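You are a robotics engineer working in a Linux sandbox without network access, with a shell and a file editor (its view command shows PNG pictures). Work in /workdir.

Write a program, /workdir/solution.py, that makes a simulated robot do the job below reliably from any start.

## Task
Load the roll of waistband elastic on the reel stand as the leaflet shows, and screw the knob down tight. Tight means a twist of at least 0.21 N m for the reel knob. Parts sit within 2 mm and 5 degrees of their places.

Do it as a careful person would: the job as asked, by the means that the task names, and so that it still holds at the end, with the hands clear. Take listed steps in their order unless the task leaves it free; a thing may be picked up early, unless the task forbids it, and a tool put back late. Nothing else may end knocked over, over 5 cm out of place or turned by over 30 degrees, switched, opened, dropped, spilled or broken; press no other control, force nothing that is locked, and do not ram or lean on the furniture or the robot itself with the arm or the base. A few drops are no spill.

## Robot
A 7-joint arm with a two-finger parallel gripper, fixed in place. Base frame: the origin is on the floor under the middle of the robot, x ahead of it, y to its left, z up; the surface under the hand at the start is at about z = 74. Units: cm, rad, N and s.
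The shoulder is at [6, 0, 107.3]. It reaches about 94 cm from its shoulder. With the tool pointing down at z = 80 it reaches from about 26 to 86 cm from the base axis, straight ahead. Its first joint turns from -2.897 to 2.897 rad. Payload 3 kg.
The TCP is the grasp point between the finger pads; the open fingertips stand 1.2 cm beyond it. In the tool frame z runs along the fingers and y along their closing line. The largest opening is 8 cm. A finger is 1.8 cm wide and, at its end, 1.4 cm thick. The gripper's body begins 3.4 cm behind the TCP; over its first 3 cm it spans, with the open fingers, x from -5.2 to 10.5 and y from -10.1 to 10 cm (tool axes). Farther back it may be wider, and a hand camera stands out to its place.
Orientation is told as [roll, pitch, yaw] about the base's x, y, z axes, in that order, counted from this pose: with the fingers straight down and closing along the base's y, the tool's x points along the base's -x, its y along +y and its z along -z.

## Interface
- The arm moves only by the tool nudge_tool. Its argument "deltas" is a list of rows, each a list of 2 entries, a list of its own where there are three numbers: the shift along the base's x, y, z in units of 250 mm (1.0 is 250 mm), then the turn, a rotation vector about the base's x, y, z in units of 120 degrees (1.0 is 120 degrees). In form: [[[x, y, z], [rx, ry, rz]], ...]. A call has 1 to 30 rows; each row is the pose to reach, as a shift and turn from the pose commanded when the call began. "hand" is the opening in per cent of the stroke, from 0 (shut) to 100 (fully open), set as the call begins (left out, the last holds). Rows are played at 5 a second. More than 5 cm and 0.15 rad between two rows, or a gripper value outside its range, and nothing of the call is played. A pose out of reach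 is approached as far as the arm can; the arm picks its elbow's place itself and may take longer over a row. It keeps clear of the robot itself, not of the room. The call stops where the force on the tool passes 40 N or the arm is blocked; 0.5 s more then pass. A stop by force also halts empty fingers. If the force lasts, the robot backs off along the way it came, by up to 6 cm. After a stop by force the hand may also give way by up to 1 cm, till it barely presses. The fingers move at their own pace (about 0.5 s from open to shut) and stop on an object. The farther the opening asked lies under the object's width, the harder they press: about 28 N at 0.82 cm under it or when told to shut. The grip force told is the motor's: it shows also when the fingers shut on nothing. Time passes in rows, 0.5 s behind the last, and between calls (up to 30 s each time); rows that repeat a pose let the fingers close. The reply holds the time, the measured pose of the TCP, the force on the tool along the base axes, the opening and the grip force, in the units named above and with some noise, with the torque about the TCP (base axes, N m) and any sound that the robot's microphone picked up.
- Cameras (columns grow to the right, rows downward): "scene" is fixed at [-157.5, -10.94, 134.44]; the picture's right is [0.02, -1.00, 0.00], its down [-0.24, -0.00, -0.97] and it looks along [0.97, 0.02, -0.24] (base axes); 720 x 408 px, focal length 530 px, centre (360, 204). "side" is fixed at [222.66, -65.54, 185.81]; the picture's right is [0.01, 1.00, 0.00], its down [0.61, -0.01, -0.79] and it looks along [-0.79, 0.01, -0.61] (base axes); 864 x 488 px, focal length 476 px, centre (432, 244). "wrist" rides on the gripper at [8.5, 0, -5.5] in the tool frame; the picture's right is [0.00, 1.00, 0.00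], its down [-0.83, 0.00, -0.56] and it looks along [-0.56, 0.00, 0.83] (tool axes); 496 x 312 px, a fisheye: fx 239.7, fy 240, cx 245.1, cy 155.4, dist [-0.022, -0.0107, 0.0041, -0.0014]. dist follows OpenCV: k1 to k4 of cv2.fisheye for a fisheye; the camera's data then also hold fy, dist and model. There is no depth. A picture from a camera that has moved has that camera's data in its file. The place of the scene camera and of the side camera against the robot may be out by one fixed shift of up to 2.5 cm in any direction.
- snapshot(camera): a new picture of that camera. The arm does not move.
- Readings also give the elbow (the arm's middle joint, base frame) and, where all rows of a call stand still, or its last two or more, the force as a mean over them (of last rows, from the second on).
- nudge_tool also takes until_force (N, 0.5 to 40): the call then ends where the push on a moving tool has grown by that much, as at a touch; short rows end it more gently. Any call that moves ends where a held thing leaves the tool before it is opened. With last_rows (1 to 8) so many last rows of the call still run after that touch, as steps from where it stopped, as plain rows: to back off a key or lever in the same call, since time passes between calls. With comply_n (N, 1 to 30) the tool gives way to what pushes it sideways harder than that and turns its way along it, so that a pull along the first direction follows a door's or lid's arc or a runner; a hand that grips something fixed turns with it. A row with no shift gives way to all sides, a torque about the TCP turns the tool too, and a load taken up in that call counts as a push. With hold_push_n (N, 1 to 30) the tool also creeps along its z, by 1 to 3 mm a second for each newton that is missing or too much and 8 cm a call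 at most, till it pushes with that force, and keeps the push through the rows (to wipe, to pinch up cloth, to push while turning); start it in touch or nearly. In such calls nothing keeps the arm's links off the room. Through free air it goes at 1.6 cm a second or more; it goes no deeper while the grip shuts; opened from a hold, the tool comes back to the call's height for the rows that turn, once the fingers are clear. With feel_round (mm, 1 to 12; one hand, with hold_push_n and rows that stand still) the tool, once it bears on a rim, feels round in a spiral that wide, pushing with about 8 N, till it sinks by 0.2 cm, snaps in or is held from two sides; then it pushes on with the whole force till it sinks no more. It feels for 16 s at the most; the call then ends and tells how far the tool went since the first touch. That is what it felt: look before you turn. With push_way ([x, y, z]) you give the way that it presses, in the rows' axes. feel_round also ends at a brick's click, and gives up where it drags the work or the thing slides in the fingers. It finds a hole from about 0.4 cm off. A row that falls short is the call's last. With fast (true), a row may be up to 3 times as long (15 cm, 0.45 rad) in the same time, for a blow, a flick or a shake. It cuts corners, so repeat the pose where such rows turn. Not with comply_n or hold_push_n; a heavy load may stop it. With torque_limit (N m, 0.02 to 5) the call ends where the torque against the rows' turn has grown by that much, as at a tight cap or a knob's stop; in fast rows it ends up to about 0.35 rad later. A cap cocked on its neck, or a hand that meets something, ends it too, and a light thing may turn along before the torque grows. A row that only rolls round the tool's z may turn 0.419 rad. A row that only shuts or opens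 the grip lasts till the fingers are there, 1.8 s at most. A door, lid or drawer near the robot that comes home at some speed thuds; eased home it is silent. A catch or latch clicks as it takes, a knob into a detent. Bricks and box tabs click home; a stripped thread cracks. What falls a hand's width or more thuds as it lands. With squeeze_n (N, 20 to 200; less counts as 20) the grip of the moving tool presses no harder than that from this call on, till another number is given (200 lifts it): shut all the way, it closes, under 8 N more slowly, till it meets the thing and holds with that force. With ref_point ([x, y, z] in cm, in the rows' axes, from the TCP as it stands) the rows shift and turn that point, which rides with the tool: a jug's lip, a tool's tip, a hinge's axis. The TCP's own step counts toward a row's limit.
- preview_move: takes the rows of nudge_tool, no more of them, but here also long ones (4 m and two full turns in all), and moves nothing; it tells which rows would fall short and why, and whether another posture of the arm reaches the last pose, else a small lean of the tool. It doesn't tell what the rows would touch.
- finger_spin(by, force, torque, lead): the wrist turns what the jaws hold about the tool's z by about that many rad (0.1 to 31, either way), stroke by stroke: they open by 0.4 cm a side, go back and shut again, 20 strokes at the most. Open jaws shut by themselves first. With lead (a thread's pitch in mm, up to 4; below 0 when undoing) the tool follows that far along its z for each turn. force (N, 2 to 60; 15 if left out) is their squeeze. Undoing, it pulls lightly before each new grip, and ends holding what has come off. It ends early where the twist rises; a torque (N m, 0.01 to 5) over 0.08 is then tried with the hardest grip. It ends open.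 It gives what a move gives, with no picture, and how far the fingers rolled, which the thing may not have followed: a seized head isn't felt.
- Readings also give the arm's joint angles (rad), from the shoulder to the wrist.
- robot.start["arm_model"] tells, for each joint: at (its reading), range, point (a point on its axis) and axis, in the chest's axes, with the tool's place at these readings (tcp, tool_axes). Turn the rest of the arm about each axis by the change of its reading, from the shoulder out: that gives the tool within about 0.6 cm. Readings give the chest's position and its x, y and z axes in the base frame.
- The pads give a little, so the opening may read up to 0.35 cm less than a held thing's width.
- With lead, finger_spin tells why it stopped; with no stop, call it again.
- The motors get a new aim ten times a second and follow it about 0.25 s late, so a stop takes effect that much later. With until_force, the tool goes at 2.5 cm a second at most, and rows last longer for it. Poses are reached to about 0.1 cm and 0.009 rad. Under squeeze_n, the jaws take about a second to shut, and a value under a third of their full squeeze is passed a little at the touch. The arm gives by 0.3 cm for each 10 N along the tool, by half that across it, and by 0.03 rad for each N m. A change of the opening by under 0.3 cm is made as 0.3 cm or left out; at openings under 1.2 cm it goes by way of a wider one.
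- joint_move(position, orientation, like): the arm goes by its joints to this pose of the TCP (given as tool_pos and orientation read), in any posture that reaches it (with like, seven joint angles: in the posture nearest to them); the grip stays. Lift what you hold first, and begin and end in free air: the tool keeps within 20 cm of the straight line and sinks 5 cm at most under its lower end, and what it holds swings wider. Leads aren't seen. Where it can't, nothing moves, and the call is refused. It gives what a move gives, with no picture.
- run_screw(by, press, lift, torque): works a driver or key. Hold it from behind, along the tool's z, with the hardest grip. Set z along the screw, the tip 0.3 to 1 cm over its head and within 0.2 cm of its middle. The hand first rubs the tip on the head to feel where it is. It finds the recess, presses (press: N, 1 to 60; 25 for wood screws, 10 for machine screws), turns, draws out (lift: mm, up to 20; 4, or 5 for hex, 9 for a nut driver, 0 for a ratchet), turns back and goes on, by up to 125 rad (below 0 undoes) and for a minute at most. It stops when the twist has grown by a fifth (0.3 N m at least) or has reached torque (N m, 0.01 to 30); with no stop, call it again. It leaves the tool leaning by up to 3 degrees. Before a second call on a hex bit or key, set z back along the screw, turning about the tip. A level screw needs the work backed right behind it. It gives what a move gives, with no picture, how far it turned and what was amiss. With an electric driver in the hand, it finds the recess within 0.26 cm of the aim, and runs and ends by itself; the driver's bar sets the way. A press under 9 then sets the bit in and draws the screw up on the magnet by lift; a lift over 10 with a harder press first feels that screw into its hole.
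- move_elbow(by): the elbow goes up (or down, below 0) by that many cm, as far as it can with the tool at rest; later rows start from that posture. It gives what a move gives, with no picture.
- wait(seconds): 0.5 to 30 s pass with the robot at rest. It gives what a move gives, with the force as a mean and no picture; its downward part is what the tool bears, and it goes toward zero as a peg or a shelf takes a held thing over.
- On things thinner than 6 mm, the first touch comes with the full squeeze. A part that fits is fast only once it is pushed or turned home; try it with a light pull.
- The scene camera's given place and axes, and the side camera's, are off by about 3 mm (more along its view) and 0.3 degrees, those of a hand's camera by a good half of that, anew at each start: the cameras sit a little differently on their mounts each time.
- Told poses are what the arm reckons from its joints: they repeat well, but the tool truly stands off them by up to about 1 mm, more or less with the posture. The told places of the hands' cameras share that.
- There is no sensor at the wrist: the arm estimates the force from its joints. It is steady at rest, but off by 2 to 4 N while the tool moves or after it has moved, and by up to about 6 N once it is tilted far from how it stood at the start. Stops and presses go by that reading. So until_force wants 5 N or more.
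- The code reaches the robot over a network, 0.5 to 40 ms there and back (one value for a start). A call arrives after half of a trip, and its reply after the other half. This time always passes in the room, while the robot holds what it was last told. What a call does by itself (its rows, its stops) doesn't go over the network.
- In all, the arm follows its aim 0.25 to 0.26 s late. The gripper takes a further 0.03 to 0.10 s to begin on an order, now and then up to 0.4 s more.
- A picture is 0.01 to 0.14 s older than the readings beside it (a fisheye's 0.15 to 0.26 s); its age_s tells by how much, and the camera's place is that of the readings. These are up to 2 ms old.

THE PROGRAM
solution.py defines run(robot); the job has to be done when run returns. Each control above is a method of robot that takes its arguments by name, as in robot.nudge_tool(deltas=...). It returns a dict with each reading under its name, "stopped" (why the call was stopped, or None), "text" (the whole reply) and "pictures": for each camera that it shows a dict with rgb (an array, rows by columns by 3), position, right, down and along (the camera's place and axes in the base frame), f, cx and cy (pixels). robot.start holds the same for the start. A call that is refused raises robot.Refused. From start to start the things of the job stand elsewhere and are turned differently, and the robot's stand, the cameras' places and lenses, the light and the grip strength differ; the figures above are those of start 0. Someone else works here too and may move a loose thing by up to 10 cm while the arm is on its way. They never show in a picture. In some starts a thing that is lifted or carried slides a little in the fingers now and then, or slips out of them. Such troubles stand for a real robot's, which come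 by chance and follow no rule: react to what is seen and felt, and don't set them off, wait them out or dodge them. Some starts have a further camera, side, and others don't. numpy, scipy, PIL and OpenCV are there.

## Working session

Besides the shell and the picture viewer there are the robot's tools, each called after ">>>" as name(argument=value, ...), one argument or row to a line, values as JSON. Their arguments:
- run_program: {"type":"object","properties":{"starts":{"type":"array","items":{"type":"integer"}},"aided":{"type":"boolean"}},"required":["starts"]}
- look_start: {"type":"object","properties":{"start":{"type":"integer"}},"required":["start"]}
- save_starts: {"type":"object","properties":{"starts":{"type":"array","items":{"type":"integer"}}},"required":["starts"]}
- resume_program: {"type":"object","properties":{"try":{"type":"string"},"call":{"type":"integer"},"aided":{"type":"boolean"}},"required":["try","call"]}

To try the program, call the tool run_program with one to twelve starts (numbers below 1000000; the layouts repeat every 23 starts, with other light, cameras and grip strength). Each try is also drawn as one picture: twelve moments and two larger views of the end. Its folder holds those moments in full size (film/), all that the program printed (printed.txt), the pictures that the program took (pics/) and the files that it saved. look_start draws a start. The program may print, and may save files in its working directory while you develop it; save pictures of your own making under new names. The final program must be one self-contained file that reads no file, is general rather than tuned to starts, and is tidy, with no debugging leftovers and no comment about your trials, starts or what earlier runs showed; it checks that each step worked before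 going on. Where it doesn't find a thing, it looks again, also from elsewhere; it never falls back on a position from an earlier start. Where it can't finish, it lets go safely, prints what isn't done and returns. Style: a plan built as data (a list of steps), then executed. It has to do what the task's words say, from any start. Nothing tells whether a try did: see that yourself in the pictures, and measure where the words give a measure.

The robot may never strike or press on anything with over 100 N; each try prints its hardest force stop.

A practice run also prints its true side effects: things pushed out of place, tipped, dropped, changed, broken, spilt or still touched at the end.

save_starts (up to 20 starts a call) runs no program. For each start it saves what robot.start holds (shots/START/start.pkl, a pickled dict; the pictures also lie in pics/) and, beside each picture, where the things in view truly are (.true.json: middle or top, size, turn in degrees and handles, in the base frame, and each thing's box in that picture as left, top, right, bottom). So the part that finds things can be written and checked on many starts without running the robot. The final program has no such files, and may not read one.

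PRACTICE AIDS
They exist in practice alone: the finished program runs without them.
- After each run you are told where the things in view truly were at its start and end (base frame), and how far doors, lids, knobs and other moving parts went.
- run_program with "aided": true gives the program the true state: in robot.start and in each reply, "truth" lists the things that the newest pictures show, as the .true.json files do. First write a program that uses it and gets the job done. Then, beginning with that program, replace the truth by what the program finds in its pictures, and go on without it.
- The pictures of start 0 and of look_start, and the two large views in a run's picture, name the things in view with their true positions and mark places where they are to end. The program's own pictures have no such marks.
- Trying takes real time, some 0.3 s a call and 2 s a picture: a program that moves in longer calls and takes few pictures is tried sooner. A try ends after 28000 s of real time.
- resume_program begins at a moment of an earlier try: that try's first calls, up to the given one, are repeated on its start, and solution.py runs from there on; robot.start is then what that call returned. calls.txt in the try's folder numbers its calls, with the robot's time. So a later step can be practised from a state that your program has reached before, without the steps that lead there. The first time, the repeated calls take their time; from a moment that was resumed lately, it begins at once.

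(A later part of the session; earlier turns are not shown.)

```bash
cd /workdir && for s in 1008 1009 1015; do echo "=== $s"; awk '/Done: put the core/{p=1} /Done: centre the roll/{p=0} p' runs/022_start$s/log.txt | cut -c1-330; done
```

```text
=== 1008
PRINT Done: put the core over its hub.
75.4 travel<go_over<close_look 21 {'hand': 100} [67.75, -42.22, 86.76] [0.0, 0.0, -2.169] F [-0.6, -1.1, 2.5] Mz 0.18 gap 7.95  
snap 20 look<look<close_look
   fit elastic roll sight 1 [ 67.85 -42.14  74.77] tilt [-0.15  0.18] q 0.94 moved [0.21 0.01 0.37] 
   fit elastic roll sight 1 [ 83.18 -40.4   74.44] tilt [-4.92  2.6 ] q 0.34 moved [-0.46  0.75  0.04] 
   fit elastic roll sight 1 [ 89.34 -45.31  74.  ] tilt [-5.29 -4.65] q 0.34 moved [ 0.19  0.34 -0.4 ] 
   fit reel knob sight 1 [ 87.41 -41.03  73.8 ] tilt [ 0.33 -0.37] q 0.72 moved [ 0.71 -0.25 -0.6 ] 
   fit reel knob sight 1 [ 53.28 -49.03  74.55] tilt [-0.17  0.15] q 0.78 moved [-0.92 -0.75  0.15] 
   fit reel knob sight 1 [ 63.38 -29.17  74.37] tilt [-0.04  0.  ] q 0.22 moved [-0.57  0.35 -0.03] 
   fit reel knob sight 1 [ 53.23 -49.07  74.51] tilt [-0.12  0.19] q 0.78 moved [1.28 0.46 0.11] 
77.5 travel<pick<mount 6 {'hand': 56.25} [64.54, -39.87, 81.89] [0.003, -0.002, -2.17] F [-0.1, -1.2, 1.1] Mz 0.01 gap 4.47  
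snap 21 look<look<confirm
   fit elastic roll confirm 1 [ 67.85 -42.09  74.76] tilt [-0.32 -0.09] q 0.96 moved [-0.    0.04 -0.02] 
   fit elastic roll confirm 2 [ 67.85 -42.14  74.74] tilt [-0.08  0.15] q 0.95 moved [-0.01  0.   -0.03] 
80.9 creep<pick<mount 14 {'until_force': 7} [64.57, -39.89, 77.33] [0.001, 0.0, -2.17] F [-0.3, -1.9, -0.3] Mz 0.01 gap 4.47  
snap 22 look<look<confirm
   fit elastic roll confirm 1 [ 67.85 -42.14  74.77] tilt [-0.06  0.  ] q 0.93 moved [ 0.01 -0.    0.02] 
   fit elastic roll confirm 3 [ 67.85 -42.13  74.76] tilt [-0.09  0.  ] q 0.95 moved [0.01 0.01 0.02] 
82.4 shut<pick<mount 3 {'hand': 0} [64.57, -39.89, 77.34] [0.003, 0.0, -2.17] F [0.1, -2.6, -0.4] Mz 0.0 gap 3.07  
86.7 carry<bring_over_stand<mount 19 {} [54.69, -23.75, 86.88] [-0.004, 0.002, -2.026] F [-0.5, -2.1, -0.3] Mz -0.02 gap 3.07  
snap 23 look<line_up<thread_on
   fit elastic roll <genexpr> 1 [ 58.14 -25.48  84.25] tilt [ 0.25 -0.16] q 0.95 moved [-0.09 -0.   -0.03] 
   fit elastic roll <genexpr> 1 [ 58.22 -25.2   84.28] tilt [1.02 1.2 ] q 0.78 moved [-0.01  0.28 -0.  ] 
   fit lower flange track_stand 1 [ 58.19 -25.46  77.  ] tilt [0.   0.02] q 0.96 moved [-0.04  0.04 -0.  ] 
88.2 carry<line_up<thread_on 4 {} [54.7, -23.71, 82.89] [0.002, 0.004, -2.026] F [-1.0, -0.8, -0.5] Mz 0.01 gap 3.07  
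snap 24 look<line_up<thread_on
   fit elastic roll <genexpr> 1 [ 58.21 -25.44  80.26] tilt [-0.07 -0.24] q 0.95 moved [ 0.04  0.   -0.03] 
   fit elastic roll <genexpr> 1 [ 58.21 -25.44  80.26] tilt [-0.07 -0.24] q 0.95 moved [ 0.04  0.   -0.03] 
   fit lower flange track_stand 1 [ 58.2  -25.48  77.  ] tilt [-0.    0.02] q 0.96 moved [ 0.01 -0.02 -0.  ] 
89.9 creep<lower<thread_on 8 {'until_force': 7} [54.75, -23.77, 82.24] [0.007, 0.0, -2.026] F [-1.7, -1.3, 0.9] Mz -0.04 gap 3.07 STOP stopped in row 5: the force on the tool changed by as much as was asked; the commanded pose now lies on the row's line, as far along as the tool got {'stopped in row 5': "the force on the tool ch
97.1 feel_for_hole<thread_on<mount 3 {'hold_push_n': 8, 'feel_round': 4} [54.74, -23.69, 80.98] [0.024, -0.003, -2.083] F [-0.2, 0.0, 2.3] Mz 0.0 gap 3.07 STOP stopped in row 3: the force on the tool passed its limit at 40 N (the readings are from after the stop); the commanded pose is now the measured one {'the tool went since 
97.8 thread_on<mount<carry_out 1 {} [54.79, -23.69, 81.39] [0.024, -0.003, -2.083] F [-1.4, -0.7, 0.0] Mz -0.07 gap 3.07  {'stops so far': '1, the hardest at 40 N'}
snap 25 look<thread_on<mount
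   fit elastic roll <genexpr> 1 [ 58.23 -25.73  78.87] tilt [-0.8   1.68] q 0.96 moved [-0.   -0.07  0.03] 
   fit elastic roll <genexpr> 1 [ 58.23 -25.73  78.87] tilt [-0.8   1.68] q 0.96 moved [-0.   -0.07  0.03] 
99.1 open_to<let_go<mount 1 {'hand': 44.0} [54.79, -23.69, 81.38] [0.024, -0.003, -2.083] F [-1.0, -1.1, 0.0] Mz -0.06 gap 3.48  {'stops so far': '1, the hardest at 40 N'}
100.6 let_go<mount<carry_out 5 {} [54.75, -23.68, 88.75] [0.024, -0.003, -2.083] F [-0.7, -1.8, -1.3] Mz 0.05 gap 3.48  {'stops so far': '1, the hardest at 40 N'}
101.9 travel<go_over<is_home 4 {'hand': 100} [58.25, -25.42, 88.79] [-0.002, 0.0, -2.026] F [-1.7, -2.5, 0.2] Mz 0.1 gap 8.0  {'stops so far': '1, the hardest at 40 N'}
snap 26 look<look<is_home
   fit elastic roll is_home 1 [ 58.25 -25.64  77.31] tilt [-0.28 -0.03] q 0.96 moved [ 0.06 -0.16  0.01] 
PRINT Done: put the roll over the core.
106.3 travel<go_over<centre_roll 19 {'hand': 100} [58.28, -25.45, 88.82] [0.002, 0.0, -0.459] F [-0.7, -2.3, 1.2] Mz 0.04 gap 8.0  {'stops so far': '1, the hardest at 40 N'}
snap 27 look<look<centre_roll
   fit elastic roll centre_roll 1 [ 58.19 -25.63  77.3 ] tilt [-0.01  0.  ] q 0.97 moved [-0.01 -0.15  0.  ] 
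   fit lower flange track_stand 1 [ 58.25 -25.55  77.  ] tilt [-0.01  0.  ] q 0.94 moved [ 0.05 -0.07 -0.  ] 
=== 1009
PRINT Done: put the core over its hub.
80.7 travel<go_over<close_look 22 {'hand': 100} [67.33, -49.86, 86.77] [0.0, 0.0, -2.251] F [-0.8, -2.7, -2.0] Mz 0.0 gap 8.01  
snap 21 look<look<close_look
   fit elastic roll sight 1 [ 69.5  -51.22  74.72] tilt [-0.17 -0.24] q 1.00 moved [0.03 0.11 0.32] 
   fit reel knob sight 1 [ 53.49 -49.02  74.66] tilt [-0.18 -0.02] q 0.95 moved [-0.23 -0.1   0.26] 
   fit reel knob sight 1 [ 61.15 -31.15  74.32] tilt [-0.03  0.09] q 0.34 moved [-0.08  0.28 -0.08] 
   fit reel knob sight 1 [ 58.89 -31.03  74.48] tilt [ 0.16 -0.03] q 0.34 moved [0.41 0.15 0.08] 
   fit reel knob sight 1 [ 53.47 -49.03  74.65] tilt [-0.15 -0.02] q 0.95 moved [2.   1.15 0.25] 
82.5 travel<pick<mount 5 {'hand': 56.25} [66.39, -48.74, 81.84] [0.0, 0.0, -2.251] F [-1.1, -2.0, -2.8] Mz 0.08 gap 4.51  
snap 22 look<look<confirm
   fit elastic roll confirm 1 [ 69.52 -51.29  74.7 ] tilt [-0.11 -0.31] q 1.00 moved [ 0.02 -0.06 -0.02] 
   fit elastic roll confirm 2 [ 69.51 -51.23  74.74] tilt [-0.23 -0.52] q 0.98 moved [ 0.02 -0.    0.02] 
85.9 creep<pick<mount 14 {'until_force': 7} [66.42, -48.74, 77.32] [0.0, 0.0, -2.251] F [-1.6, -1.9, -0.8] Mz 0.03 gap 4.51  
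snap 23 look<look<confirm
   fit elastic roll confirm 1 [ 69.49 -51.29  74.66] tilt [ 0.06 -0.13] q 0.95 moved [-0.02 -0.06 -0.07] 
   fit elastic roll confirm 3 [ 69.49 -51.27  74.68] tilt [ 0.02 -0.18] q 0.98 moved [-0.02 -0.04 -0.06] 
87.3 shut<pick<mount 3 {'hand': 0} [66.42, -48.78, 77.33] [0.0, 0.009, -2.251] F [-0.7, -0.9, -0.3] Mz 0.06 gap 3.05  
92.7 carry<bring_over_stand<mount 24 {} [56.69, -22.52, 86.88] [-0.002, 0.005, -1.986] F [0.3, -3.4, -1.7] Mz -0.04 gap 3.05  
snap 24 look<line_up<thread_on
   fit elastic roll <genexpr> 1 [ 60.41 -24.26  84.25] tilt [-0.01  0.05] q 0.95 moved [ 0.11 -0.13  0.03] 
   fit elastic roll <genexpr> 1 [ 60.46 -24.    84.26] tilt [0.54 1.65] q 0.76 moved [0.16 0.12 0.04] 
   fit lower flange track_stand 1 [ 60.29 -24.21  76.92] tilt [0.   0.01] q 0.96 moved [-0.05 -0.03 -0.  ] 
94.3 carry<line_up<thread_on 5 {} [56.59, -22.43, 82.81] [-0.002, 0.005, -1.986] F [-0.5, -0.5, -0.8] Mz 0.03 gap 3.05  
snap 25 look<line_up<thread_on
   fit elastic roll <genexpr> 1 [ 60.3  -24.16  80.2 ] tilt [-0.03  0.  ] q 0.91 moved [-0.    0.01  0.01] 
   fit elastic roll <genexpr> 1 [ 60.3  -24.16  80.2 ] tilt [-0.03  0.  ] q 0.91 moved [-0.    0.01  0.01] 
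   fit lower flange track_stand 1 [ 60.31 -24.21  76.92] tilt [-0.01  0.01] q 1.00 moved [ 0.02 -0.   -0.  ] 
96.5 creep<lower<thread_on 8 {'until_force': 7} [56.59, -22.47, 81.16] [-0.002, 0.005, -1.986] F [-0.3, -0.8, -1.8] Mz 0.07 gap 3.05  
snap 26 look<thread_on<mount
   fit elastic roll <genexpr> 1 [ 60.31 -24.22  78.51] tilt [0.03 0.06] q 0.92 moved [ 0.   -0.02 -0.04] 
   fit elastic roll <genexpr> 1 [ 60.35 -23.98  78.51] tilt [0.56 1.77] q 0.79 moved [ 0.04  0.22 -0.04] 
97.3 open_to<let_go<mount 1 {'hand': 43.75} [56.54, -22.42, 81.15] [-0.002, 0.005, -1.986] F [0.8, -0.7, -0.9] Mz 0.07 gap 3.56 STOP stopped in row 1: the force on the tool passed its limit at 40 N (the readings are from after the stop); the commanded pose is now the measured one {'stops so far': '1, the hardest at 40 N', 'stopp
99.0 let_go<mount<carry_out 6 {} [56.45, -22.44, 88.77] [-0.002, 0.005, -1.986] F [-0.3, -1.4, -0.3] Mz 0.0 gap 3.56  {'stops so far': '1, the hardest at 40 N'}
100.3 travel<go_over<is_home 4 {'hand': 100} [60.27, -24.24, 88.81] [-0.002, 0.005, -1.986] F [-1.1, -3.5, -1.0] Mz -0.02 gap 8.01  {'stops so far': '1, the hardest at 40 N'}
snap 27 look<look<is_home
   fit elastic roll is_home 1 [ 60.47 -24.12  77.24] tilt [ 0.24 -0.46] q 0.95 moved [0.16 0.09 0.01] 
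PRINT Done: put the roll over the core.
104.7 travel<go_over<centre_roll 19 {'hand': 100} [60.29, -24.2, 88.8] [0.0, 0.0, -0.421] F [-0.3, -1.6, -3.6] Mz 0.04 gap 8.01  {'stops so far': '1, the hardest at 40 N'}
snap 28 look<look<centre_roll
   fit elastic roll centre_roll 1 [ 60.46 -24.16  77.23] tilt [-0.01  0.01] q 0.95 moved [0.15 0.05 0.  ] 
   fit lower flange track_stand 1 [ 60.48 -24.2   76.92] tilt [-0.    0.01] q 0.92 moved [ 0.17  0.01 -0.  ] 
=== 1015
PRINT Done: put the core over its hub.
88.5 travel<go_over<close_look 22 {'hand': 100} [66.04, -51.35, 86.76] [-0.003, 0.002, -2.272] F [0.1, -0.6, 0.2] Mz -0.05 gap 7.99  
snap 24 look<look<close_look
   fit elastic roll sight 1 [ 66.12 -51.34  74.87] tilt [-0.17  0.04] q 1.00 moved [0.07 0.13 0.47] 
   fit elastic roll sight 1 [ 81.83 -52.71  73.79] tilt [2.91 3.66] q 0.35 moved [-0.47  0.27 -0.61] 
   fit reel knob sight 1 [ 52.95 -46.99  74.72] tilt [-0.16  0.15] q 0.89 moved [0.15 0.08 0.32] 
   fit reel knob sight 1 [ 58.72 -30.89  74.5 ] tilt [ 0.   -0.17] q 0.42 moved [-0.33  0.17  0.1 ] 
   fit reel knob sight 1 [ 57.63 -30.77  74.4 ] tilt [0.02 0.26] q 0.38 moved [ 1.08 -0.71  0.  ] 
90.6 travel<pick<mount 6 {'hand': 56.25} [63.1, -48.8, 81.98] [-0.004, 0.002, -2.277] F [-0.9, -1.6, 1.8] Mz 0.03 gap 4.49  
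snap 25 look<look<confirm
   fit elastic roll confirm 1 [ 66.11 -51.34  74.85] tilt [-0.17  0.01] q 0.99 moved [-0.01  0.01 -0.02] 
   fit elastic roll confirm 2 [ 66.11 -51.35  74.84] tilt [-0.09  0.11] q 0.99 moved [-0.01 -0.01 -0.02] 
94.1 creep<pick<mount 14 {'until_force': 7} [63.11, -48.83, 77.39] [-0.004, 0.002, -2.277] F [0.3, 0.3, 1.1] Mz 0.17 gap 4.49  
snap 26 look<look<confirm
   fit elastic roll confirm 1 [ 66.09 -51.37  74.85] tilt [-0.03  0.15] q 0.94 moved [-0.02 -0.02  0.01] 
   fit elastic roll confirm 3 [ 66.1  -51.35  74.85] tilt [-0.09  0.05] q 0.97 moved [-0.    0.    0.01] 
95.5 shut<pick<mount 3 {'hand': 0} [63.1, -48.85, 77.39] [-0.007, 0.004, -2.279] F [-0.6, -0.1, 1.5] Mz 0.18 gap 3.03 STOP stopped in row 3: the force on the tool passed its limit at 40 N (the readings are from after the stop); the commanded pose is now the measured one {'stops so far': '1, the hardest at 40 N', 'stopped in row 
100.8 carry<bring_over_stand<mount 24 {} [54.97, -22.08, 86.92] [0.005, 0.003, -1.995] F [0.8, -3.5, -1.1] Mz -0.02 gap 3.03  {'stops so far': '1, the hardest at 40 N'}
snap 27 look<line_up<thread_on
   fit elastic roll <genexpr> 1 [ 58.65 -23.87  84.44] tilt [0.23 1.3 ] q 0.46 moved [ 0.05 -0.21  0.01] 
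   fit elastic roll <genexpr> 1 [ 58.74 -23.71  84.73] tilt [-3.88  3.99] q 0.66 moved [ 0.14 -0.05  0.3 ] 
   fit lower flange track_stand 1 [ 58.57 -23.56  77.05] tilt [0.   0.01] q 0.95 moved [ 0.02 -0.01 -0.  ] 
102.4 carry<line_up<thread_on 4 {} [55.01, -22.14, 82.97] [-0.077, 0.04, -1.99] F [-0.3, -0.7, 0.6] Mz 0.12 gap 3.03  {'stops so far': '1, the hardest at 40 N'}
snap 28 look<line_up<thread_on
   fit elastic roll <genexpr> 1 [ 58.69 -23.58  80.49] tilt [0.09 0.  ] q 0.82 moved [0.03 0.01 0.03] 
   fit elastic roll <genexpr> 1 [ 58.62 -23.81  80.47] tilt [-0.79 -1.76] q 0.92 moved [-0.03 -0.22  0.01] 
   fit lower flange track_stand 1 [ 58.55 -23.55  77.05] tilt [-0.01  0.02] q 0.95 moved [-0.02  0.01 -0.  ] 
103.7 carry<line_up<thread_on 3 {} [55.01, -21.81, 82.89] [-0.071, 0.003, -1.99] F [0.2, -0.9, 1.7] Mz 0.06 gap 3.03  {'stops so far': '1, the hardest at 40 N'}
snap 29 look<line_up<thread_on
   fit elastic roll <genexpr> 1 [ 58.64 -23.6   80.41] tilt [-0.23  0.29] q 0.92 moved [ 0.04 -0.03 -0.01] 
   fit elastic roll <genexpr> 1 [ 58.64 -23.6   80.41] tilt [-0.22  0.29] q 0.92 moved [ 0.04 -0.03 -0.01] 
   fit lower flange track_stand 1 [ 58.57 -23.55  77.05] tilt [-0.01  0.02] q 0.96 moved [ 0.02 -0.   -0.  ] 
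106.0 creep<lower<thread_on 8 {'until_force': 7} [54.97, -21.79, 81.55] [-0.07, 0.005, -1.99] F [-2.1, -0.5, 1.4] Mz 0.03 gap 3.03 STOP stopped in row 8: the force on the tool changed by as much as was asked; the commanded pose now lies on the row's line, as far along as the tool got {'stops so far': '1, the hardest at 40 N', 's
snap 30 look<thread_on<mount
   fit elastic roll <genexpr> 1 [ 58.55 -23.55  79.1 ] tilt [-0.31  0.25] q 0.91 moved [-0.05  0.02  0.02] 
   fit elastic roll <genexpr> 1 [ 58.55 -23.55  79.1 ] tilt [-0.3   0.25] q 0.91 moved [-0.05  0.02  0.02] 
106.9 open_to<let_go<mount 1 {'hand': 43.5} [54.94, -21.74, 81.58] [-0.068, 0.004, -1.99] F [1.6, -0.9, 2.0] Mz 0.06 gap 3.43 STOP stopped in row 1: the force on the tool passed its limit at 40 N (the readings are from after the stop); the commanded pose is now the measured one {'stops so far': '2, the hardest at 40 N', 'stopped
108.5 let_go<mount<carry_out 5 {} [54.84, -21.72, 88.85] [-0.07, 0.005, -1.99] F [-0.2, 0.1, 0.7] Mz -0.23 gap 3.43  {'stops so far': '2, the hardest at 40 N'}
109.8 travel<go_over<is_home 4 {'hand': 100} [58.55, -23.58, 88.81] [-0.005, 0.002, -1.988] F [-2.0, -1.6, 0.5] Mz -0.01 gap 7.96  {'stops so far': '2, the hardest at 40 N'}
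snap 31 look<look<is_home
   fit elastic roll is_home 1 [ 58.63 -23.55  77.42] tilt [-0.02 -0.34] q 0.96 moved [0.06 0.   0.07] 
PRINT Done: put the roll over the core.
114.2 travel<go_over<centre_roll 19 {'hand': 100} [58.58, -23.53, 88.81] [-0.007, 0.003, -0.419] F [0.2, -1.9, 1.4] Mz -0.02 gap 7.96  {'stops so far': '2, the hardest at 40 N'}
snap 32 look<look<centre_roll
   fit elastic roll centre_roll 1 [ 58.58 -23.56  77.35] tilt [-0.02 -0.  ] q 0.94 moved [ 0.01 -0.01  0.  ] 
   fit lower flange track_stand 1 [ 58.69 -23.54  77.05] tilt [-0.01 -0.  ] q 0.92 moved [ 0.12  0.01 -0.  ] 
115.3 travel<centre_roll<carry_out 2 {} [58.61, -23.53, 82.97] [-0.007, 0.003, -0.419] F [-0.4, -1.5, 1.5] Mz -0.01 gap 7.96  {'stops so far': '2, the hardest at 40 N'}
117.0 creep<centre_roll<carry_out 6 {'until_force': 7} [58.58, -23.56, 81.29] [-0.007, 0.003, -0.419] F [1.4, -3.3, 1.7] Mz 0.04 gap 7.96  {'stops so far': '2, the hardest at 40 N'}
119.2 drag<centre_roll<carry_out 8 {'hold_push_n': 6} [58.6, -23.56, 81.03] [-0.005, 0.002, -0.417] F [-1.2, -2.0, 5.7] Mz 0.14 gap 7.96  {'stops so far': '2, the hardest at 40 N'}
120.3 drag<centre_roll<carry_out 3 {'hold_push_n': 6} [58.6, -23.56, 81.03] [-0.005, 0.003, -0.417] F [-2.0, -1.9, 6.6] Mz 0.14 gap 7.96  {'stops so far': '2, the hardest at 40 N'}
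121.5 drag<centre_roll<carry_out 3 {'hold_push_n': 6} [58.75, -23.56, 81.03] [-0.005, 0.002, -0.419] F [-3.1, -3.1, 6.3] Mz 0.09 gap 7.96  {'stops so far': '2, the hardest at 40 N'}
123.0 travel<go_over<centre_roll 5 {'hand': 100} [58.63, -23.52, 88.58] [-0.002, -0.002, -0.428] F [0.5, -2.8, -0.5] Mz -0.14 gap 7.96  {'stops so far': '2, the hardest at 40 N'}
snap 33 look<look<centre_roll
   fit elastic roll centre_roll 1 [ 58.7  -23.57  77.35] tilt [-0.01 -0.  ] q 0.95 moved [ 0.   -0.03  0.  ] 
   fit lower flange track_stand 1 [ 58.75 -23.56  77.05] tilt [-0.01 -0.  ] q 0.95 moved [ 0.06 -0.02 -0.  ] 
```

```bash
cd /workdir && grep -l "passed its limit" runs/*/log.txt | while read f; do grep "passed its limit" $f | sed "s|^|$(dirname $f | sed s/runs.//) |" | cut -c1-150; done; echo; grep -h "passed its limit" runs/022_start1008/log.txt | cut -c150-900; sed -n 28,45p runs/022_start1015/calls.txt | cut -c1-200
```

```text
020_start1002 259.7 creep<set_down<_lean 9 {'until_force': 7} [61.89, -36.87, 81.98] [0.003, 0.876, 0.983] F [0.7, 2.3, -0.5] Mz 0.32 gap 3.1 STOP sto
022_start1008 97.1 feel_for_hole<thread_on<mount 3 {'hold_push_n': 8, 'feel_round': 4} [54.74, -23.69, 80.98] [0.024, -0.003, -2.083] F [-0.2, 0.0, 2.
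022_start1009 97.3 open_to<let_go<mount 1 {'hand': 43.75} [56.54, -22.42, 81.15] [-0.002, 0.005, -1.986] F [0.8, -0.7, -0.9] Mz 0.07 gap 3.56 STOP sto
022_start1015 95.5 shut<pick<mount 3 {'hand': 0} [63.1, -48.85, 77.39] [-0.007, 0.004, -2.279] F [-0.6, -0.1, 1.5] Mz 0.18 gap 3.03 STOP stopped in ro
022_start1015 106.9 open_to<let_go<mount 1 {'hand': 43.5} [54.94, -21.74, 81.58] [-0.068, 0.004, -1.99] F [1.6, -0.9, 2.0] Mz 0.06 gap 3.43 STOP stopp

 3.07 STOP stopped in row 3: the force on the tool passed its limit at 40 N (the readings are from after the stop); the commanded pose is now the measured one {'the tool went since the first touch': [-0.01, 0.01, -0.04], 'stops so far': '1, the hardest at 40 N', 'stopped in row 3': 'the force on the tool passed its limit at 40 N (the readings are from after the stop); the commanded pose is now the measured one'}
28 41.9 s snapshot
29 43.4 s nudge_tool
30 48.7 s nudge_tool
31 48.7 s snapshot
32 50.0 s nudge_tool
33 50.0 s snapshot
34 55.7 s nudge_tool
35 55.7 s snapshot
36 56.7 s nudge_tool
37 58.7 s nudge_tool
38 59.8 s nudge_tool
39 59.8 s snapshot
40 62.0 s nudge_tool
41 62.1 s snapshot
42 64.2 s nudge_tool
43 64.2 s snapshot
44 67.7 s nudge_tool
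45 67.8 s snapshot
```

```bash
cd /workdir && awk '/Done: put the core/{p=1} /Done: put the roll/{p=0} p' runs/022_start1013/log.txt | cut -c1-230; echo ......; awk '/Done: put the upper/{p=1} /screw<fasten/{p=0} p' runs/022_start1013/log.txt | cut -c1-200
```

```text
PRINT Done: put the core over its hub.
78.4 travel<go_over<close_look 21 {'hand': 100} [37.91, 72.25, 86.81] [0.002, -0.002, -0.419] F [-1.1, -0.5, -1.1] Mz 0.08 gap 8.01  
snap 21 look<look<close_look
   fit elastic roll sight 1 [41.12 80.58 74.88] tilt [ 0.27 -0.4 ] q 0.92 moved [-0.22  0.2   0.48] 
   fit elastic roll sight 1 [48.18 77.89 73.95] tilt [-0.31 -0.24] q 0.43 moved [ 0.08  0.   -0.45] 
   fit elastic roll sight 1 [31.98 90.09 74.06] tilt [0.66 6.7 ] q 0.45 moved [-0.12 -0.3  -0.34] 
   fit reel knob sight 1 [47.85 65.86 74.49] tilt [0.06 0.01] q 0.62 moved [0.16 0.31 0.09] 
   fit reel knob sight 1 [46.22 66.32 74.71] tilt [-0.05  0.27] q 0.53 moved [ 0.78 -0.48  0.31] 
   fit reel knob sight 1 [42.76 81.57 74.53] tilt [ 0.08 -0.04] q 0.48 moved [ 0.32 -0.74  0.13] 
81.4 travel<pick<mount 10 {'hand': 56.25} [40.08, 75.53, 81.86] [0.26, -0.063, -0.155] F [-1.5, -0.4, 0.6] Mz 0.05 gap 4.5  
snap 22 look<look<confirm
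   fit elastic roll confirm 1 [41.11 80.56 74.88] tilt [ 0.23 -0.29] q 0.93 moved [-0.01 -0.02 -0.  ] 
   fit elastic roll confirm 2 [41.14 80.58 74.86] tilt [ 0.13 -0.37] q 0.93 moved [ 0.01 -0.   -0.02] 
84.8 creep<pick<mount 14 {'until_force': 7} [40.53, 76.64, 77.47] [0.26, -0.063, -0.155] F [-0.3, -1.5, -0.3] Mz 0.0 gap 4.5  
snap 23 look<look<confirm
   fit elastic roll confirm 1 [41.17 80.59 74.86] tilt [ 0.14 -0.19] q 0.79 moved [0.04 0.01 0.01] 
   fit elastic roll confirm 3 [41.13 80.57 74.87] tilt [ 0.24 -0.23] q 0.89 moved [-0.01 -0.01  0.02] 
86.2 shut<pick<mount 3 {'hand': 0} [40.54, 76.65, 77.46] [0.262, -0.061, -0.157] F [-0.3, -1.6, -0.2] Mz 0.01 gap 3.22  
90.1 carry<bring_over_stand<mount 17 {} [25.4, 71.86, 88.0] [0.0, -0.067, 0.011] F [0.4, 1.0, -0.6] Mz 0.25 gap 3.22  
snap 24 look<line_up<thread_on
   fit elastic roll <genexpr> 1 [25.21 75.76 84.27] tilt [2.56 5.38] q 0.38 moved [-0.19 -0.05 -0.12] 
   fit elastic roll <genexpr> 1 [24.93 74.95 84.75] tilt [ 0.29 13.02] q 0.57 moved [-0.47 -0.86  0.36] 
   fit lower flange track_stand 1 [25.43 75.77 77.08] tilt [-0.01 -0.  ] q 0.95 moved [ 0.   -0.03 -0.  ] 
92.4 carry<line_up<thread_on 8 {} [25.86, 72.02, 82.83] [0.23, -0.073, 0.002] F [-1.7, -1.2, -0.4] Mz 0.12 gap 3.22  
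snap 25 look<line_up<thread_on
   fit elastic roll <genexpr> 1 [25.41 75.75 80.36] tilt [0.29 1.18] q 0.62 moved [ 0.03 -0.01  0.  ] 
   fit elastic roll <genexpr> 1 [25.4  75.75 80.37] tilt [0.32 1.17] q 0.62 moved [ 0.02 -0.01  0.  ] 
   fit lower flange track_stand 1 [25.42 75.77 77.07] tilt [-0.03 -0.02] q 1.00 moved [-0.01 -0.01 -0.01] 
94.0 creep<lower<thread_on 8 {'until_force': 7} [25.96, 72.08, 82.55] [0.234, -0.071, 0.002] F [0.7, -1.0, 0.0] Mz 0.24 gap 3.2 STOP stopped in row 4: the force on the tool changed by as much as was asked; the commanded pose now l
111.1 feel_for_hole<thread_on<mount 3 {'hold_push_n': 8, 'feel_round': 4} [26.51, 71.78, 82.42] [0.237, -0.096, 0.068] F [0.3, 3.1, 4.8] Mz -0.01 gap 3.17  {'the tool went since the first touch': [0.55, -0.31, -0.1]}
111.8 thread_on<mount<carry_out 1 {} [26.44, 71.69, 82.45] [0.229, -0.094, 0.068] F [0.1, 2.4, -0.6] Mz -0.08 gap 3.17  
snap 26 look<thread_on<mount
   fit elastic roll <genexpr> 1 [25.56 75.28 80.23] tilt [0.63 0.99] q 0.65 moved [-0.23 -0.1   0.26] 
   fit elastic roll <genexpr> 1 [26.08 75.92 79.85] tilt [ 0.31 -0.97] q 0.77 moved [ 0.28  0.54 -0.13] 
113.1 carry<thread_on<mount 3 {} [26.46, 71.54, 83.27] [0.222, -0.093, 0.07] F [0.0, 0.2, -3.9] Mz -0.05 gap 3.17  
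snap 27 look<line_up<thread_on
   fit elastic roll <genexpr> 1 [26.1  75.76 80.66] tilt [ 0.27 -0.59] q 0.81 moved [0.01 0.   0.02] 
   fit elastic roll <genexpr> 1 [26.1  75.76 80.66] tilt [ 0.28 -0.56] q 0.80 moved [0.02 0.01 0.02] 
   fit lower flange track_stand 1 [25.55 75.83 77.08] tilt [-0.01 -0.03] q 0.96 moved [ 0.12  0.07 -0.  ] 
114.7 carry<line_up<thread_on 5 {} [25.56, 71.65, 83.1] [0.211, -0.092, 0.005] F [0.7, -0.2, -2.3] Mz 0.16 gap 3.17  
snap 28 look<line_up<thread_on
   fit elastic roll <genexpr> 1 [25.46 75.82 80.45] tilt [0.31 0.08] q 0.77 moved [-0.02 -0.03  0.01] 
   fit elastic roll <genexpr> 1 [25.46 75.83 80.44] tilt [0.31 0.08] q 0.77 moved [-0.02 -0.02  0.  ] 
   fit lower flange track_stand 1 [25.51 75.81 77.08] tilt [-0.01 -0.03] q 0.98 moved [-0.04 -0.02 -0.  ] 
116.6 creep<lower<thread_on 9 {'until_force': 7} [25.59, 71.77, 82.46] [0.22, -0.096, -0.002] F [0.8, 0.6, -1.4] Mz 0.13 gap 3.17 STOP stopped in row 6: the force on the tool changed by as much as was asked; the commanded pose now
122.8 feel_for_hole<thread_on<mount 3 {'hold_push_n': 8, 'feel_round': 4} [25.88, 71.91, 80.7] [0.208, -0.071, 0.03] F [-0.6, -1.5, 0.1] Mz 0.28 gap 3.17 STOP stopped in row 3: it sank and bears again, or is held from two sides; t
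123.5 thread_on<mount<carry_out 1 {} [25.86, 71.91, 81.07] [0.206, -0.071, 0.03] F [-0.1, -0.9, -3.8] Mz 0.15 gap 3.15  
snap 29 look<thread_on<mount
   fit elastic roll <genexpr> 1 [25.63 76.1  78.38] tilt [1.65 0.38] q 0.63 moved [ 0.03  0.04 -0.01] 
   fit elastic roll <genexpr> 1 [25.63 76.1  78.38] tilt [1.65 0.38] q 0.63 moved [ 0.03  0.04 -0.01] 
124.8 open_to<let_go<mount 1 {'hand': 45.0} [25.85, 71.92, 81.07] [0.208, -0.071, 0.03] F [-1.0, 0.2, -0.3] Mz 0.02 gap 3.56  
126.5 let_go<mount<carry_out 6 {} [25.88, 71.9, 88.78] [0.206, -0.071, 0.03] F [0.9, -0.2, -2.3] Mz 0.06 gap 3.56  
128.0 travel<go_over<is_home 5 {'hand': 100} [25.5, 75.84, 88.73] [0.0, 0.004, 0.013] F [-0.7, -2.5, -1.8] Mz 0.02 gap 8.01  
snap 30 look<look<is_home
   fit elastic roll is_home 1 [25.55 76.11 77.41] tilt [ 0.03 -0.04] q 0.83 moved [0.04 0.3  0.03] 
......
PRINT Done: put the upper flange on.
166.1 travel<go_over<close_look 11 {'hand': 100} [48.48, 66.41, 86.75] [0.004, -0.002, 1.004] F [-0.3, 0.6, -0.4] Mz -0.15 gap 8.01  
snap 40 look<look<close_look
   fit reel knob sight 1 [47.59 65.98 74.68] tilt [-0.04  0.03] q 0.96 moved [0.06 0.05 0.28] 
   fit reel knob sight 1 [31.53 77.99 74.24] tilt [0.02 0.02] q 0.32 moved [ 0.49  0.06 -0.16] 
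   fit reel knob sight 1 [30.86 80.65 74.38] tilt [ 0.  -0.1] q 0.26 moved [ 0.82  0.22 -0.02] 
   fit reel knob sight 1 [31.54 76.88 74.25] tilt [-0.15 -0.07] q 0.39 moved [-0.5   1.46 -0.15] 
167.9 travel<pick<start_knob 5 {'hand': 56.88} [47.63, 65.98, 80.99] [0.004, -0.002, 1.004] F [-1.5, -0.6, -0.5] Mz -0.06 gap 4.6  
snap 41 look<look<confirm
   fit reel knob confirm 1 [47.59 66.02 74.73] tilt [-0.03 -0.05] q 0.75 moved [-0.    0.04  0.06] 
   fit reel knob confirm 2 [47.55 65.93 74.82] tilt [-0.03  0.04] q 0.85 moved [-0.05 -0.04  0.14] 
171.2 creep<pick<start_knob 13 {'until_force': 7} [47.52, 65.99, 76.67] [0.004, -0.002, 1.004] F [0.8, -0.6, -0.9] Mz 0.11 gap 4.6  
snap 42 look<look<confirm
   fit reel knob confirm 1 [47.53 66.   74.82] tilt [-0.16 -0.17] q 0.66 moved [-0.02  0.07  0.  ] 
   fit reel knob confirm 3 [47.52 65.92 74.86] tilt [ 0.04 -0.04] q 0.75 moved [-0.03 -0.01  0.04] 
172.6 shut<pick<start_knob 3 {'hand': 0} [47.52, 66.01, 76.69] [0.005, -0.002, 1.01] F [-0.2, -1.3, 2.3] Mz 0.12 gap 3.09  
177.3 carry<bring_over_stand<start_knob 21 {} [25.55, 75.91, 86.18] [0.0, -0.002, 1.321] F [0.8, -0.9, -0.9] Mz -0.06 gap 3.09  
snap 43 look<line_up<start_knob
   fit reel knob <genexpr> 1 [25.55 75.83 84.58] tilt [ 0.   -0.02] q 0.24 moved [ 0.02 -0.01  0.23] 
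   fit reel knob <genexpr> 1 [25.55 75.83 84.58] tilt [ 0.   -0.02] q 0.24 moved [ 0.02 -0.01  0.23] 
PRINT Trying again: the reel knob lies askew in the jaws.
182.2 carry<set_down<free_hand 21 {} [47.49, 65.96, 78.15] [0.002, -0.004, 1.009] F [-0.4, -0.4, -0.9] Mz 0.09 gap 3.09  
184.5 creep<set_down<free_hand 9 {'until_force': 7} [47.48, 65.9, 76.68] [0.002, -0.004, 1.009] F [-0.5, -0.7, 0.8] Mz 0.09 gap 3.09  
185.2 open_to<let_go<set_down 1 {'hand': 53.62} [47.48, 65.9, 76.68] [0.002, -0.004, 1.009] F [-0.2, -0.5, 0.9] Mz 0.03 gap 4.29  
187.5 let_go<set_down<free_hand 9 {} [47.55, 65.95, 88.81] [0.002, -0.004, 1.009] F [-0.5, -1.3, -3.4] Mz 0.01 gap 4.29  
190.2 travel<go_over<close_look 11 {'hand': 100} [25.45, 75.85, 88.77] [-0.001, -0.002, 1.314] F [0.1, -1.2, -2.3] Mz -0.01 gap 7.98  
snap 44 look<look<close_look
   fit upper flange sight 1 [25.51 75.88 79.78] tilt [-0.24 -0.64] q 0.99 moved [ 0.07  0.14 -0.02] 
   fit upper flange sight 1 [32.92 91.2  80.64] tilt [ 2.16 -0.3 ] q 0.20 moved [-0.27  0.21  0.84] 
   fit upper flange sight 1 [21.74 83.6  80.07] tilt [2.58 2.11] q 0.19 moved [-0.7   0.36  0.27] 
   fit upper flange sight 1 [39.19 84.74 79.89] tilt [1.07 2.86] q 0.14 moved [ 0.24 -0.5   0.09] 
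191.6 travel<go_over<close_look 3 {'hand': 100} [25.46, 75.85, 88.78] [-0.001, -0.002, 1.314] F [0.1, -1.2, -2.1] Mz -0.01 gap 7.98  
snap 45 look<look<close_look
   fit upper flange sight 1 [25.51 75.88 79.83] tilt [-0.14 -0.47] q 1.00 moved [0.08 0.16 0.03] 
   fit upper flange sight 1 [22.07 83.97 79.49] tilt [0.3  0.49] q 0.19 moved [-0.36  0.74 -0.31] 
   fit upper flange sight 1 [39.13 86.01 79.52] tilt [4.16 3.99] q 0.12 moved [ 0.2   0.53 -0.28] 
snap 46 look<look<knob_height
   fit upper flange track_stand 1 [25.52 75.87 79.88] tilt [-0.01 -0.  ] q 1.00 moved [ 0.01 -0.01 -0.  ] 
   fit reel knob <genexpr> 1 [25.52 75.87 81.98] tilt [0. 0.] q 0.00 moved [0. 0. 0.] 
   fit reel knob <genexpr> 1 [25.52 75.87 82.33] tilt [0. 0.] q 0.00 moved [0. 0. 0.] 
   fit reel knob <genexpr> 1 [25.52 75.87 82.68] tilt [0. 0.] q 0.00 moved [0. 0. 0.] 
194.6 travel<go_over<close_look 11 {'hand': 100} [47.4, 65.79, 86.82] [0.0, -0.004, 1.009] F [-0.8, -0.4, -0.7] Mz -0.13 gap 7.98  
snap 47 look<look<close_look
   fit reel knob sight 1 [47.39 65.97 74.8 ] tilt [0.02 0.08] q 0.96 moved [-0.01  0.01  0.4 ] 
   fit reel knob sight 1 [31.6  77.43 74.28] tilt [-0.05  0.03] q 0.32 moved [ 0.71 -0.79 -0.12] 
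   fit reel knob sight 1 [30.87 80.71 74.21] tilt [0.07 0.  ] q 0.27 moved [ 0.72 -0.   -0.19] 
   fit reel knob sight 1 [31.48 76.75 74.25] tilt [-0.12 -0.08] q 0.40 moved [-0.17  1.03 -0.15] 
   fit reel knob sight 1 [32.19 76.57 75.08] tilt [-0.07 -0.04] q 0.30 moved [ 0.51 -0.23 -0.22] 
   fit reel knob sight 1 [31.56 79.61 75.07] tilt [ 0.03 -0.02] q 0.24 moved [ 0.63  0.31 -0.23] 
   fit reel knob sight 1 [25.31 69.65 75.99] tilt [ 0.06 -0.36] q 0.40 moved [ 0.37 -0.9   0.69] 
   fit reel knob sight 1 [33.7  73.92 77.08] tilt [-0.1  -0.07] q 0.29 moved [ 0.67 -0.3  -0.22] 
   fit reel knob sight 1 [28.47 68.24 77.21] tilt [ 0.05 -0.12] q 0.24 moved [ 0.93 -0.73 -0.09] 
199.8 travel<knob_pose<knob_in_the_open 19 {} [44.76, 67.25, 86.8] [0.0, -0.002, -0.489] F [0.1, -2.3, -1.1] Mz 0.1 gap 7.98  
snap 48 look<look<knob_pose
206.3 travel<knob_pose<knob_in_the_open 30 {} [49.67, 64.17, 86.76] [0.002, -0.002, 2.393] F [-1.5, 1.3, -1.9] Mz -0.12 gap 7.98  
208.0 travel<knob_pose<knob_in_the_open 6 {} [49.87, 64.1, 86.76] [0.003, -0.002, 2.51] F [-0.5, -0.4, -0.3] Mz 0.08 gap 7.98  
snap 49 look<look<knob_pose
213.1 travel<go_over<close_look 19 {'hand': 100} [47.41, 65.95, 86.8] [0.003, -0.004, 1.014] F [1.4, -1.4, -0.3] Mz -0.07 gap 7.98  
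snap 50 look<look<close_look
   fit reel knob sight 1 [47.46 65.96 74.78] tilt [-0.05  0.1 ] q 0.97 moved [ 0.02 -0.01  0.38] 
   fit reel knob sight 1 [31.77 77.05 74.46] tilt [-0.26 -0.  ] q 0.31 moved [ 0.58 -0.67  0.06] 
   fit reel knob sight 1 [30.93 80.66 74.22] tilt [ 0.03 -0.01] q 0.24 moved [ 0.49  0.44 -0.18] 
   fit reel knob sight 1 [23.28 71.1  74.25] tilt [-0.03  0.16] q 0.32 moved [-0.4  -0.12 -0.15] 
   fit reel knob sight 1 [32.43 76.33 75.32] tilt [ 0.01 -0.13] q 0.30 moved [ 0.71 -0.47  0.02] 
   fit reel knob sight 1 [24.87 70.39 75.18] tilt [0.08 0.06] q 0.30 moved [ 0.15 -0.16 -0.12] 
   fit reel knob sight 1 [31.84 79.74 75.35] tilt [-0.01 -0.05] q 0.26 moved [0.86 0.44 0.05] 
   fit reel knob sight 1 [33.51 73.03 77.32] tilt [-0.24  0.02] q 0.25 moved [ 0.16 -0.67  0.02] 
   fit reel knob sight 1 [27.29 68.63 77.23] tilt [0.07 0.06] q 0.38 moved [ 0.2  -0.07 -0.07] 
215.5 travel<pick<start_knob 5 {'hand': 56.88} [47.47, 65.93, 81.02] [0.003, -0.004, 1.014] F [-0.4, -1.8, -0.8] Mz -0.05 gap 4.6  
snap 51 look<look<confirm
   fit reel knob confirm 1 [47.39 65.99 74.8 ] tilt [-0.08  0.08] q 0.75 moved [-0.07  0.03  0.02] 
   fit reel knob confirm 2 [47.4  65.94 74.84] tilt [-0.01  0.11] q 0.83 moved [-0.06 -0.02  0.06] 
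218.9 creep<pick<start_knob 14 {'until_force': 7} [47.43, 65.98, 76.63] [0.003, -0.004, 1.014] F [-0.8, 0.0, -1.3] Mz 0.11 gap 4.6  
snap 52 look<look<confirm
   fit reel knob confirm 1 [47.41 65.97 74.85] tilt [-0.17 -0.14] q 0.66 moved [0.01 0.03 0.  ] 
   fit reel knob confirm 3 [47.39 65.93 74.87] tilt [0.02 0.09] q 0.78 moved [-0.01 -0.01  0.02] 
220.4 shut<pick<start_knob 3 {'hand': 0} [47.43, 65.98, 76.63] [0.004, -0.003, 1.007] F [-1.2, -0.5, 0.5] Mz 0.09 gap 3.09  
225.1 carry<bring_over_stand<start_knob 21 {} [25.49, 75.96, 86.06] [0.0, -0.01, 1.314] F [0.8, -1.2, -1.9] Mz 0.1 gap 3.09  
snap 53 look<line_up<start_knob
   fit reel knob <genexpr> 1 [25.49 75.92 84.27] tilt [-0.07 -0.3 ] q 0.28 moved [ 0.01  0.   -0.03] 
   fit reel knob <genexpr> 1 [25.49 75.92 84.26] tilt [-0.06 -0.3 ] q 0.31 moved [ 0.01  0.01 -0.04] 
PRINT Trying again: the reel knob lies askew in the jaws.
230.0 carry<set_down<free_hand 21 {} [47.38, 65.9, 78.17] [0.002, -0.002, 1.01] F [-0.9, -0.5, -0.4] Mz 0.12 gap 3.09  
232.3 creep<set_down<free_hand 9 {'until_force': 7} [47.4, 65.95, 76.63] [0.002, -0.002, 1.01] F [-1.2, -0.3, 1.4] Mz 0.12 gap 3.09  
233.2 open_to<let_go<set_down 1 {'hand': 53.62} [47.4, 65.95, 76.63] [0.002, -0.002, 1.01] F [-0.9, -0.5, 0.9] Mz 0.11 gap 4.29  
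235.5 let_go<set_down<free_hand 9 {} [47.34, 65.93, 88.8] [0.001, -0.004, 1.012] F [-0.1, -0.6, -1.3] Mz -0.02 gap 4.29  
238.2 travel<go_over<close_look 11 {'hand': 100} [25.47, 75.89, 88.74] [0.002, 0.0, 1.319] F [2.8, -1.1, -1.3] Mz 0.15 gap 8.01  
snap 54 look<look<close_look
   fit upper flange sight 1 [25.51 75.9  79.83] tilt [-0.18 -0.48] q 0.98 moved [-0.1   0.11  0.03] 
   fit upper flange sight 1 [39.14 85.79 79.81] tilt [0.41 6.38] q 0.14 moved [0.27 0.25 0.01] 
   fit upper flange sight 1 [21.49 83.95 79.77] tilt [ 5.94 -0.99] q 0.17 moved [-0.63  0.91 -0.03] 
239.6 travel<go_over<close_look 3 {'hand': 100} [25.48, 75.89, 88.75] [0.002, 0.0, 1.319] F [2.8, -1.1, -1.2] Mz 0.13 gap 8.01  
snap 55 look<look<close_look
   fit upper flange sight 1 [25.51 75.9  79.83] tilt [-0.16 -0.43] q 0.98 moved [-0.11  0.11  0.03] 
   fit upper flange sight 1 [38.31 85.5  80.16] tilt [4.01 6.7 ] q 0.14 moved [-0.55 -0.04  0.36] 
   fit upper flange sight 1 [21.12 83.52 79.83] tilt [ 1.54 -2.78] q 0.17 moved [-1.    0.48  0.03] 
snap 56 look<look<knob_height
   fit upper flange track_stand 1 [25.5  75.89 79.88] tilt [-0.01 -0.01] q 0.99 moved [-0.   -0.01 -0.  ] 
   fit reel knob <genexpr> 1 [25.5  75.89 81.98] tilt [0. 0.] q 0.00 moved [0. 0. 0.] 
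   fit reel knob <genexpr> 1 [25.5  75.89 82.33] tilt [0. 0.] q 0.00 moved [0. 0. 0.] 
   fit reel knob <genexpr> 1 [25.5  75.89 82.68] tilt [0. 0.] q 0.00 moved [0. 0. 0.] 
242.5 travel<go_over<close_look 11 {'hand': 100} [47.34, 65.9, 86.74] [0.0, -0.005, 1.014] F [-0.8, 1.3, -1.1] Mz -0.01 gap 8.01  
snap 57 look<look<close_look
   fit reel knob sight 1 [47.31 65.99 74.8 ] tilt [-0.04  0.08] q 0.98 moved [ 0.1 -0.2  0.4] 
   fit reel knob sight 1 [31.72 77.48 74.46] tilt [ 0.11 -0.03] q 0.33 moved [ 0.76 -0.47  0.06] 
   fit reel knob sight 1 [31.14 80.17 74.52] tilt [-0.04 -0.07] q 0.27 moved [ 0.93 -0.27  0.12] 
   fit reel knob sight 1 [23.84 70.82 74.65] tilt [ 0.09 -0.17] q 0.36 moved [ 0.38 -0.37  0.25] 
   fit reel knob sight 1 [32.25 75.79 75.2 ] tilt [-0.18  0.  ] q 0.29 moved [ 0.5  -0.73 -0.1 ] 
   fit reel knob sight 1 [31.94 79.17 75.46] tilt [-0.   -0.06] q 0.24 moved [0.94 0.14 0.16] 
   fit reel knob sight 1 [25.17 69.72 75.87] tilt [ 0.03 -0.27] q 0.37 moved [ 0.42 -0.81  0.57] 
   fit reel knob sight 1 [33.64 73.77 76.99] tilt [-0.07  0.05] q 0.33 moved [ 0.53 -0.17 -0.31] 
   fit reel knob sight 1 [27.6  68.41 77.46] tilt [ 0.01 -0.19] q 0.35 moved [ 0.24 -0.53  0.16] 
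247.8 travel<knob_pose<knob_in_the_open 19 {} [44.66, 67.32, 86.78] [-0.003, 0.0, -0.492] F [-0.2, -0.6, -0.3] Mz -0.06 gap 8.01  
snap 58 look<look<knob_pose
254.3 travel<knob_pose<knob_in_the_open 30 {} [49.57, 64.24, 86.79] [0.002, -0.004, 2.393] F [-1.2, -0.1, -2.2] Mz -0.14 gap 8.01  
256.0 travel<knob_pose<knob_in_the_open 6 {} [49.77, 64.16, 86.78] [0.001, -0.004, 2.51] F [-0.5, 1.0, -0.2] Mz 0.06 gap 8.01  
snap 59 look<look<knob_pose
260.9 travel<go_over<close_look 19 {'hand': 100} [47.3, 66.01, 86.75] [0.002, -0.003, 1.016] F [0.4, -0.5, -0.9] Mz -0.06 gap 8.01  
snap 60 look<look<close_look
   fit reel knob sight 1 [47.35 65.96 74.83] tilt [-0.04  0.1 ] q 0.98 moved [-0.03 -0.04  0.43] 
   fit reel knob sight 1 [31.66 77.65 74.35] tilt [ 0.01 -0.11] q 0.33 moved [ 0.53 -0.11 -0.05] 
   fit reel knob sight 1 [31.14 80.28 74.47] tilt [-0.03 -0.07] q 0.28 moved [0.76 0.02 0.07] 
   fit reel knob sight 1 [22.96 70.85 74.4 ] tilt [ 0.02 -0.12] q 0.36 moved [-0.67 -0.16 -0.  ] 
   fit reel knob sight 1 [32.26 76.68 75.12] tilt [-0.   -0.09] q 0.32 moved [ 0.59 -0.17 -0.18] 
   fit reel knob sight 1 [25.32 69.69 75.89] tilt [ 0.11 -0.17] q 0.33 moved [ 0.65 -0.66  0.59] 
   fit reel knob sight 1 [31.66 79.51 75.14] tilt [-0.03 -0.1 ] q 0.26 moved [ 0.74  0.17 -0.16] 
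   fit reel knob sight 1 [33.52 73.62 76.85] tilt [-0.11 -0.03] q 0.32 moved [ 0.23 -0.13 -0.45] 
   fit reel knob sight 1 [27.57 68.05 77.8 ] tilt [ 0.18 -0.18] q 0.32 moved [ 0.53 -0.7   0.5 ] 
   fit reel knob sight 1 [33.62 76.14 77.5 ] tilt [ 0.11 -0.02] q 0.24 moved [ 1.08 -0.11  0.2 ] 
263.5 travel<pick<start_knob 5 {'hand': 56.88} [47.33, 65.98, 81.07] [0.002, -0.003, 1.007] F [-2.7, 0.2, -2.1] Mz 0.12 gap 4.6  
snap 61 look<look<confirm
   fit reel knob confirm 1 [47.29 66.   74.83] tilt [0.02 0.11] q 0.75 moved [-0.06  0.03  0.  ] 
   fit reel knob confirm 2 [47.33 65.99 74.82] tilt [0.01 0.09] q 0.84 moved [-0.03  0.02 -0.01] 
266.9 creep<pick<start_knob 14 {'until_force': 7} [47.34, 66.0, 76.57] [0.002, -0.003, 1.007] F [-1.3, -1.2, -0.2] Mz 0.18 gap 4.6  
snap 62 look<look<confirm
   fit reel knob confirm 1 [47.29 66.   74.83] tilt [-0.23 -0.25] q 0.65 moved [-0.04  0.02  0.01] 
   fit reel knob confirm 3 [47.31 65.99 74.83] tilt [0.06 0.03] q 0.78 moved [-0.02 -0.    0.01] 
268.5 shut<pick<start_knob 3 {'hand': 0} [47.34, 66.01, 76.59] [0.002, -0.003, 1.007] F [-1.3, -1.2, -0.3] Mz 0.14 gap 3.09  
273.2 carry<bring_over_stand<start_knob 21 {} [25.45, 75.97, 86.04] [-0.001, -0.005, 1.32] F [0.0, -1.4, -1.5] Mz 0.23 gap 3.09  
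snap 63 look<line_up<start_knob
   fit reel knob <genexpr> 1 [25.44 75.95 84.24] tilt [-0.05 -0.03] q 0.35 moved [-0.    0.01 -0.04] 
   fit reel knob <genexpr> 1 [25.45 75.93 84.49] tilt [-0.07 -0.05] q 0.27 moved [ 0.01 -0.01  0.21] 
   fit upper flange track_stand 1 [25.55 75.86 79.87] tilt [0.   0.01] q 0.97 moved [ 0.04 -0.03 -0.01] 
274.5 carry<line_up<start_knob 3 {} [25.51, 75.88, 85.12] [-0.001, -0.005, 1.32] F [-0.5, -0.4, 0.4] Mz 0.1 gap 3.09  
snap 64 look<line_up<start_knob
   fit reel knob <genexpr> 1 [25.48 75.87 83.36] tilt [-0.03 -0.04] q 0.39 moved [-0.02  0.01  0.04] 
   fit reel knob <genexpr> 1 [25.48 75.87 83.36] tilt [-0.04 -0.04] q 0.39 moved [-0.02  0.01  0.04] 
   fit upper flange track_stand 1 [25.51 75.88 79.87] tilt [-0.  0.] q 1.00 moved [-0.04  0.02 -0.01] 
277.8 creep<lower<start_knob 15 {'until_force': 7} [25.59, 75.91, 84.47] [-0.001, -0.005, 1.318] F [-0.3, -1.3, 0.0] Mz 0.14 gap 3.09 STOP stopped in row 13: the force on the tool changed by as much a
280.6 feel_for_hole<start_knob<fasten 3 {'hold_push_n': 5, 'feel_round': 4} [25.59, 75.9, 84.47] [0.0, -0.007, 1.318] F [-0.6, -1.3, -0.1] Mz 0.13 gap 3.09 STOP stopped in row 3: it sank and bears aga
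297.2 screw<start_knob<fasten 0 {'by': 3.14, 'force': 15, 'torque': 0.3, 'lead': 1.25} [25.6, 75.86, 84.36] [-0.003, -0.007, 1.311] F [0.5, -2.5, -2.3] Mz 0.11 gap 4.81  {'fingers rolled': 3.142, 'str
297.9 open_to<knob_between_jaws<fasten 1 {'hand': 59.38} [25.6, 75.86, 84.36] [-0.003, -0.007, 1.311] F [0.6, -2.5, -2.2] Mz 0.13 gap 4.81  
snap 65 look<look<knob_height
   fit upper flange track_stand 1 [25.49 75.9  79.87] tilt [-0.01  0.01] q 0.76 moved [-0.02  0.02 -0.01] 
   fit reel knob <genexpr> 1 [25.45 75.92 82.12] tilt [ 0. -0.] q 0.21 moved [-0.03  0.02  0.14] 
   fit reel knob <genexpr> 1 [25.49 75.89 82.61] tilt [-0.02 -0.  ] q 0.98 moved [ 0.   -0.01  0.28] 
   fit reel knob <genexpr> 1 [25.49 75.89 82.61] tilt [-0.02 -0.  ] q 0.98 moved [ 0.   -0.01 -0.07] 
298.9 creep<fasten<carry_out 2 {'until_force': 7} [25.44, 75.91, 84.46] [0.003, 0.003, 1.311] F [-0.6, -1.5, -1.2] Mz 0.03 gap 4.81  
```

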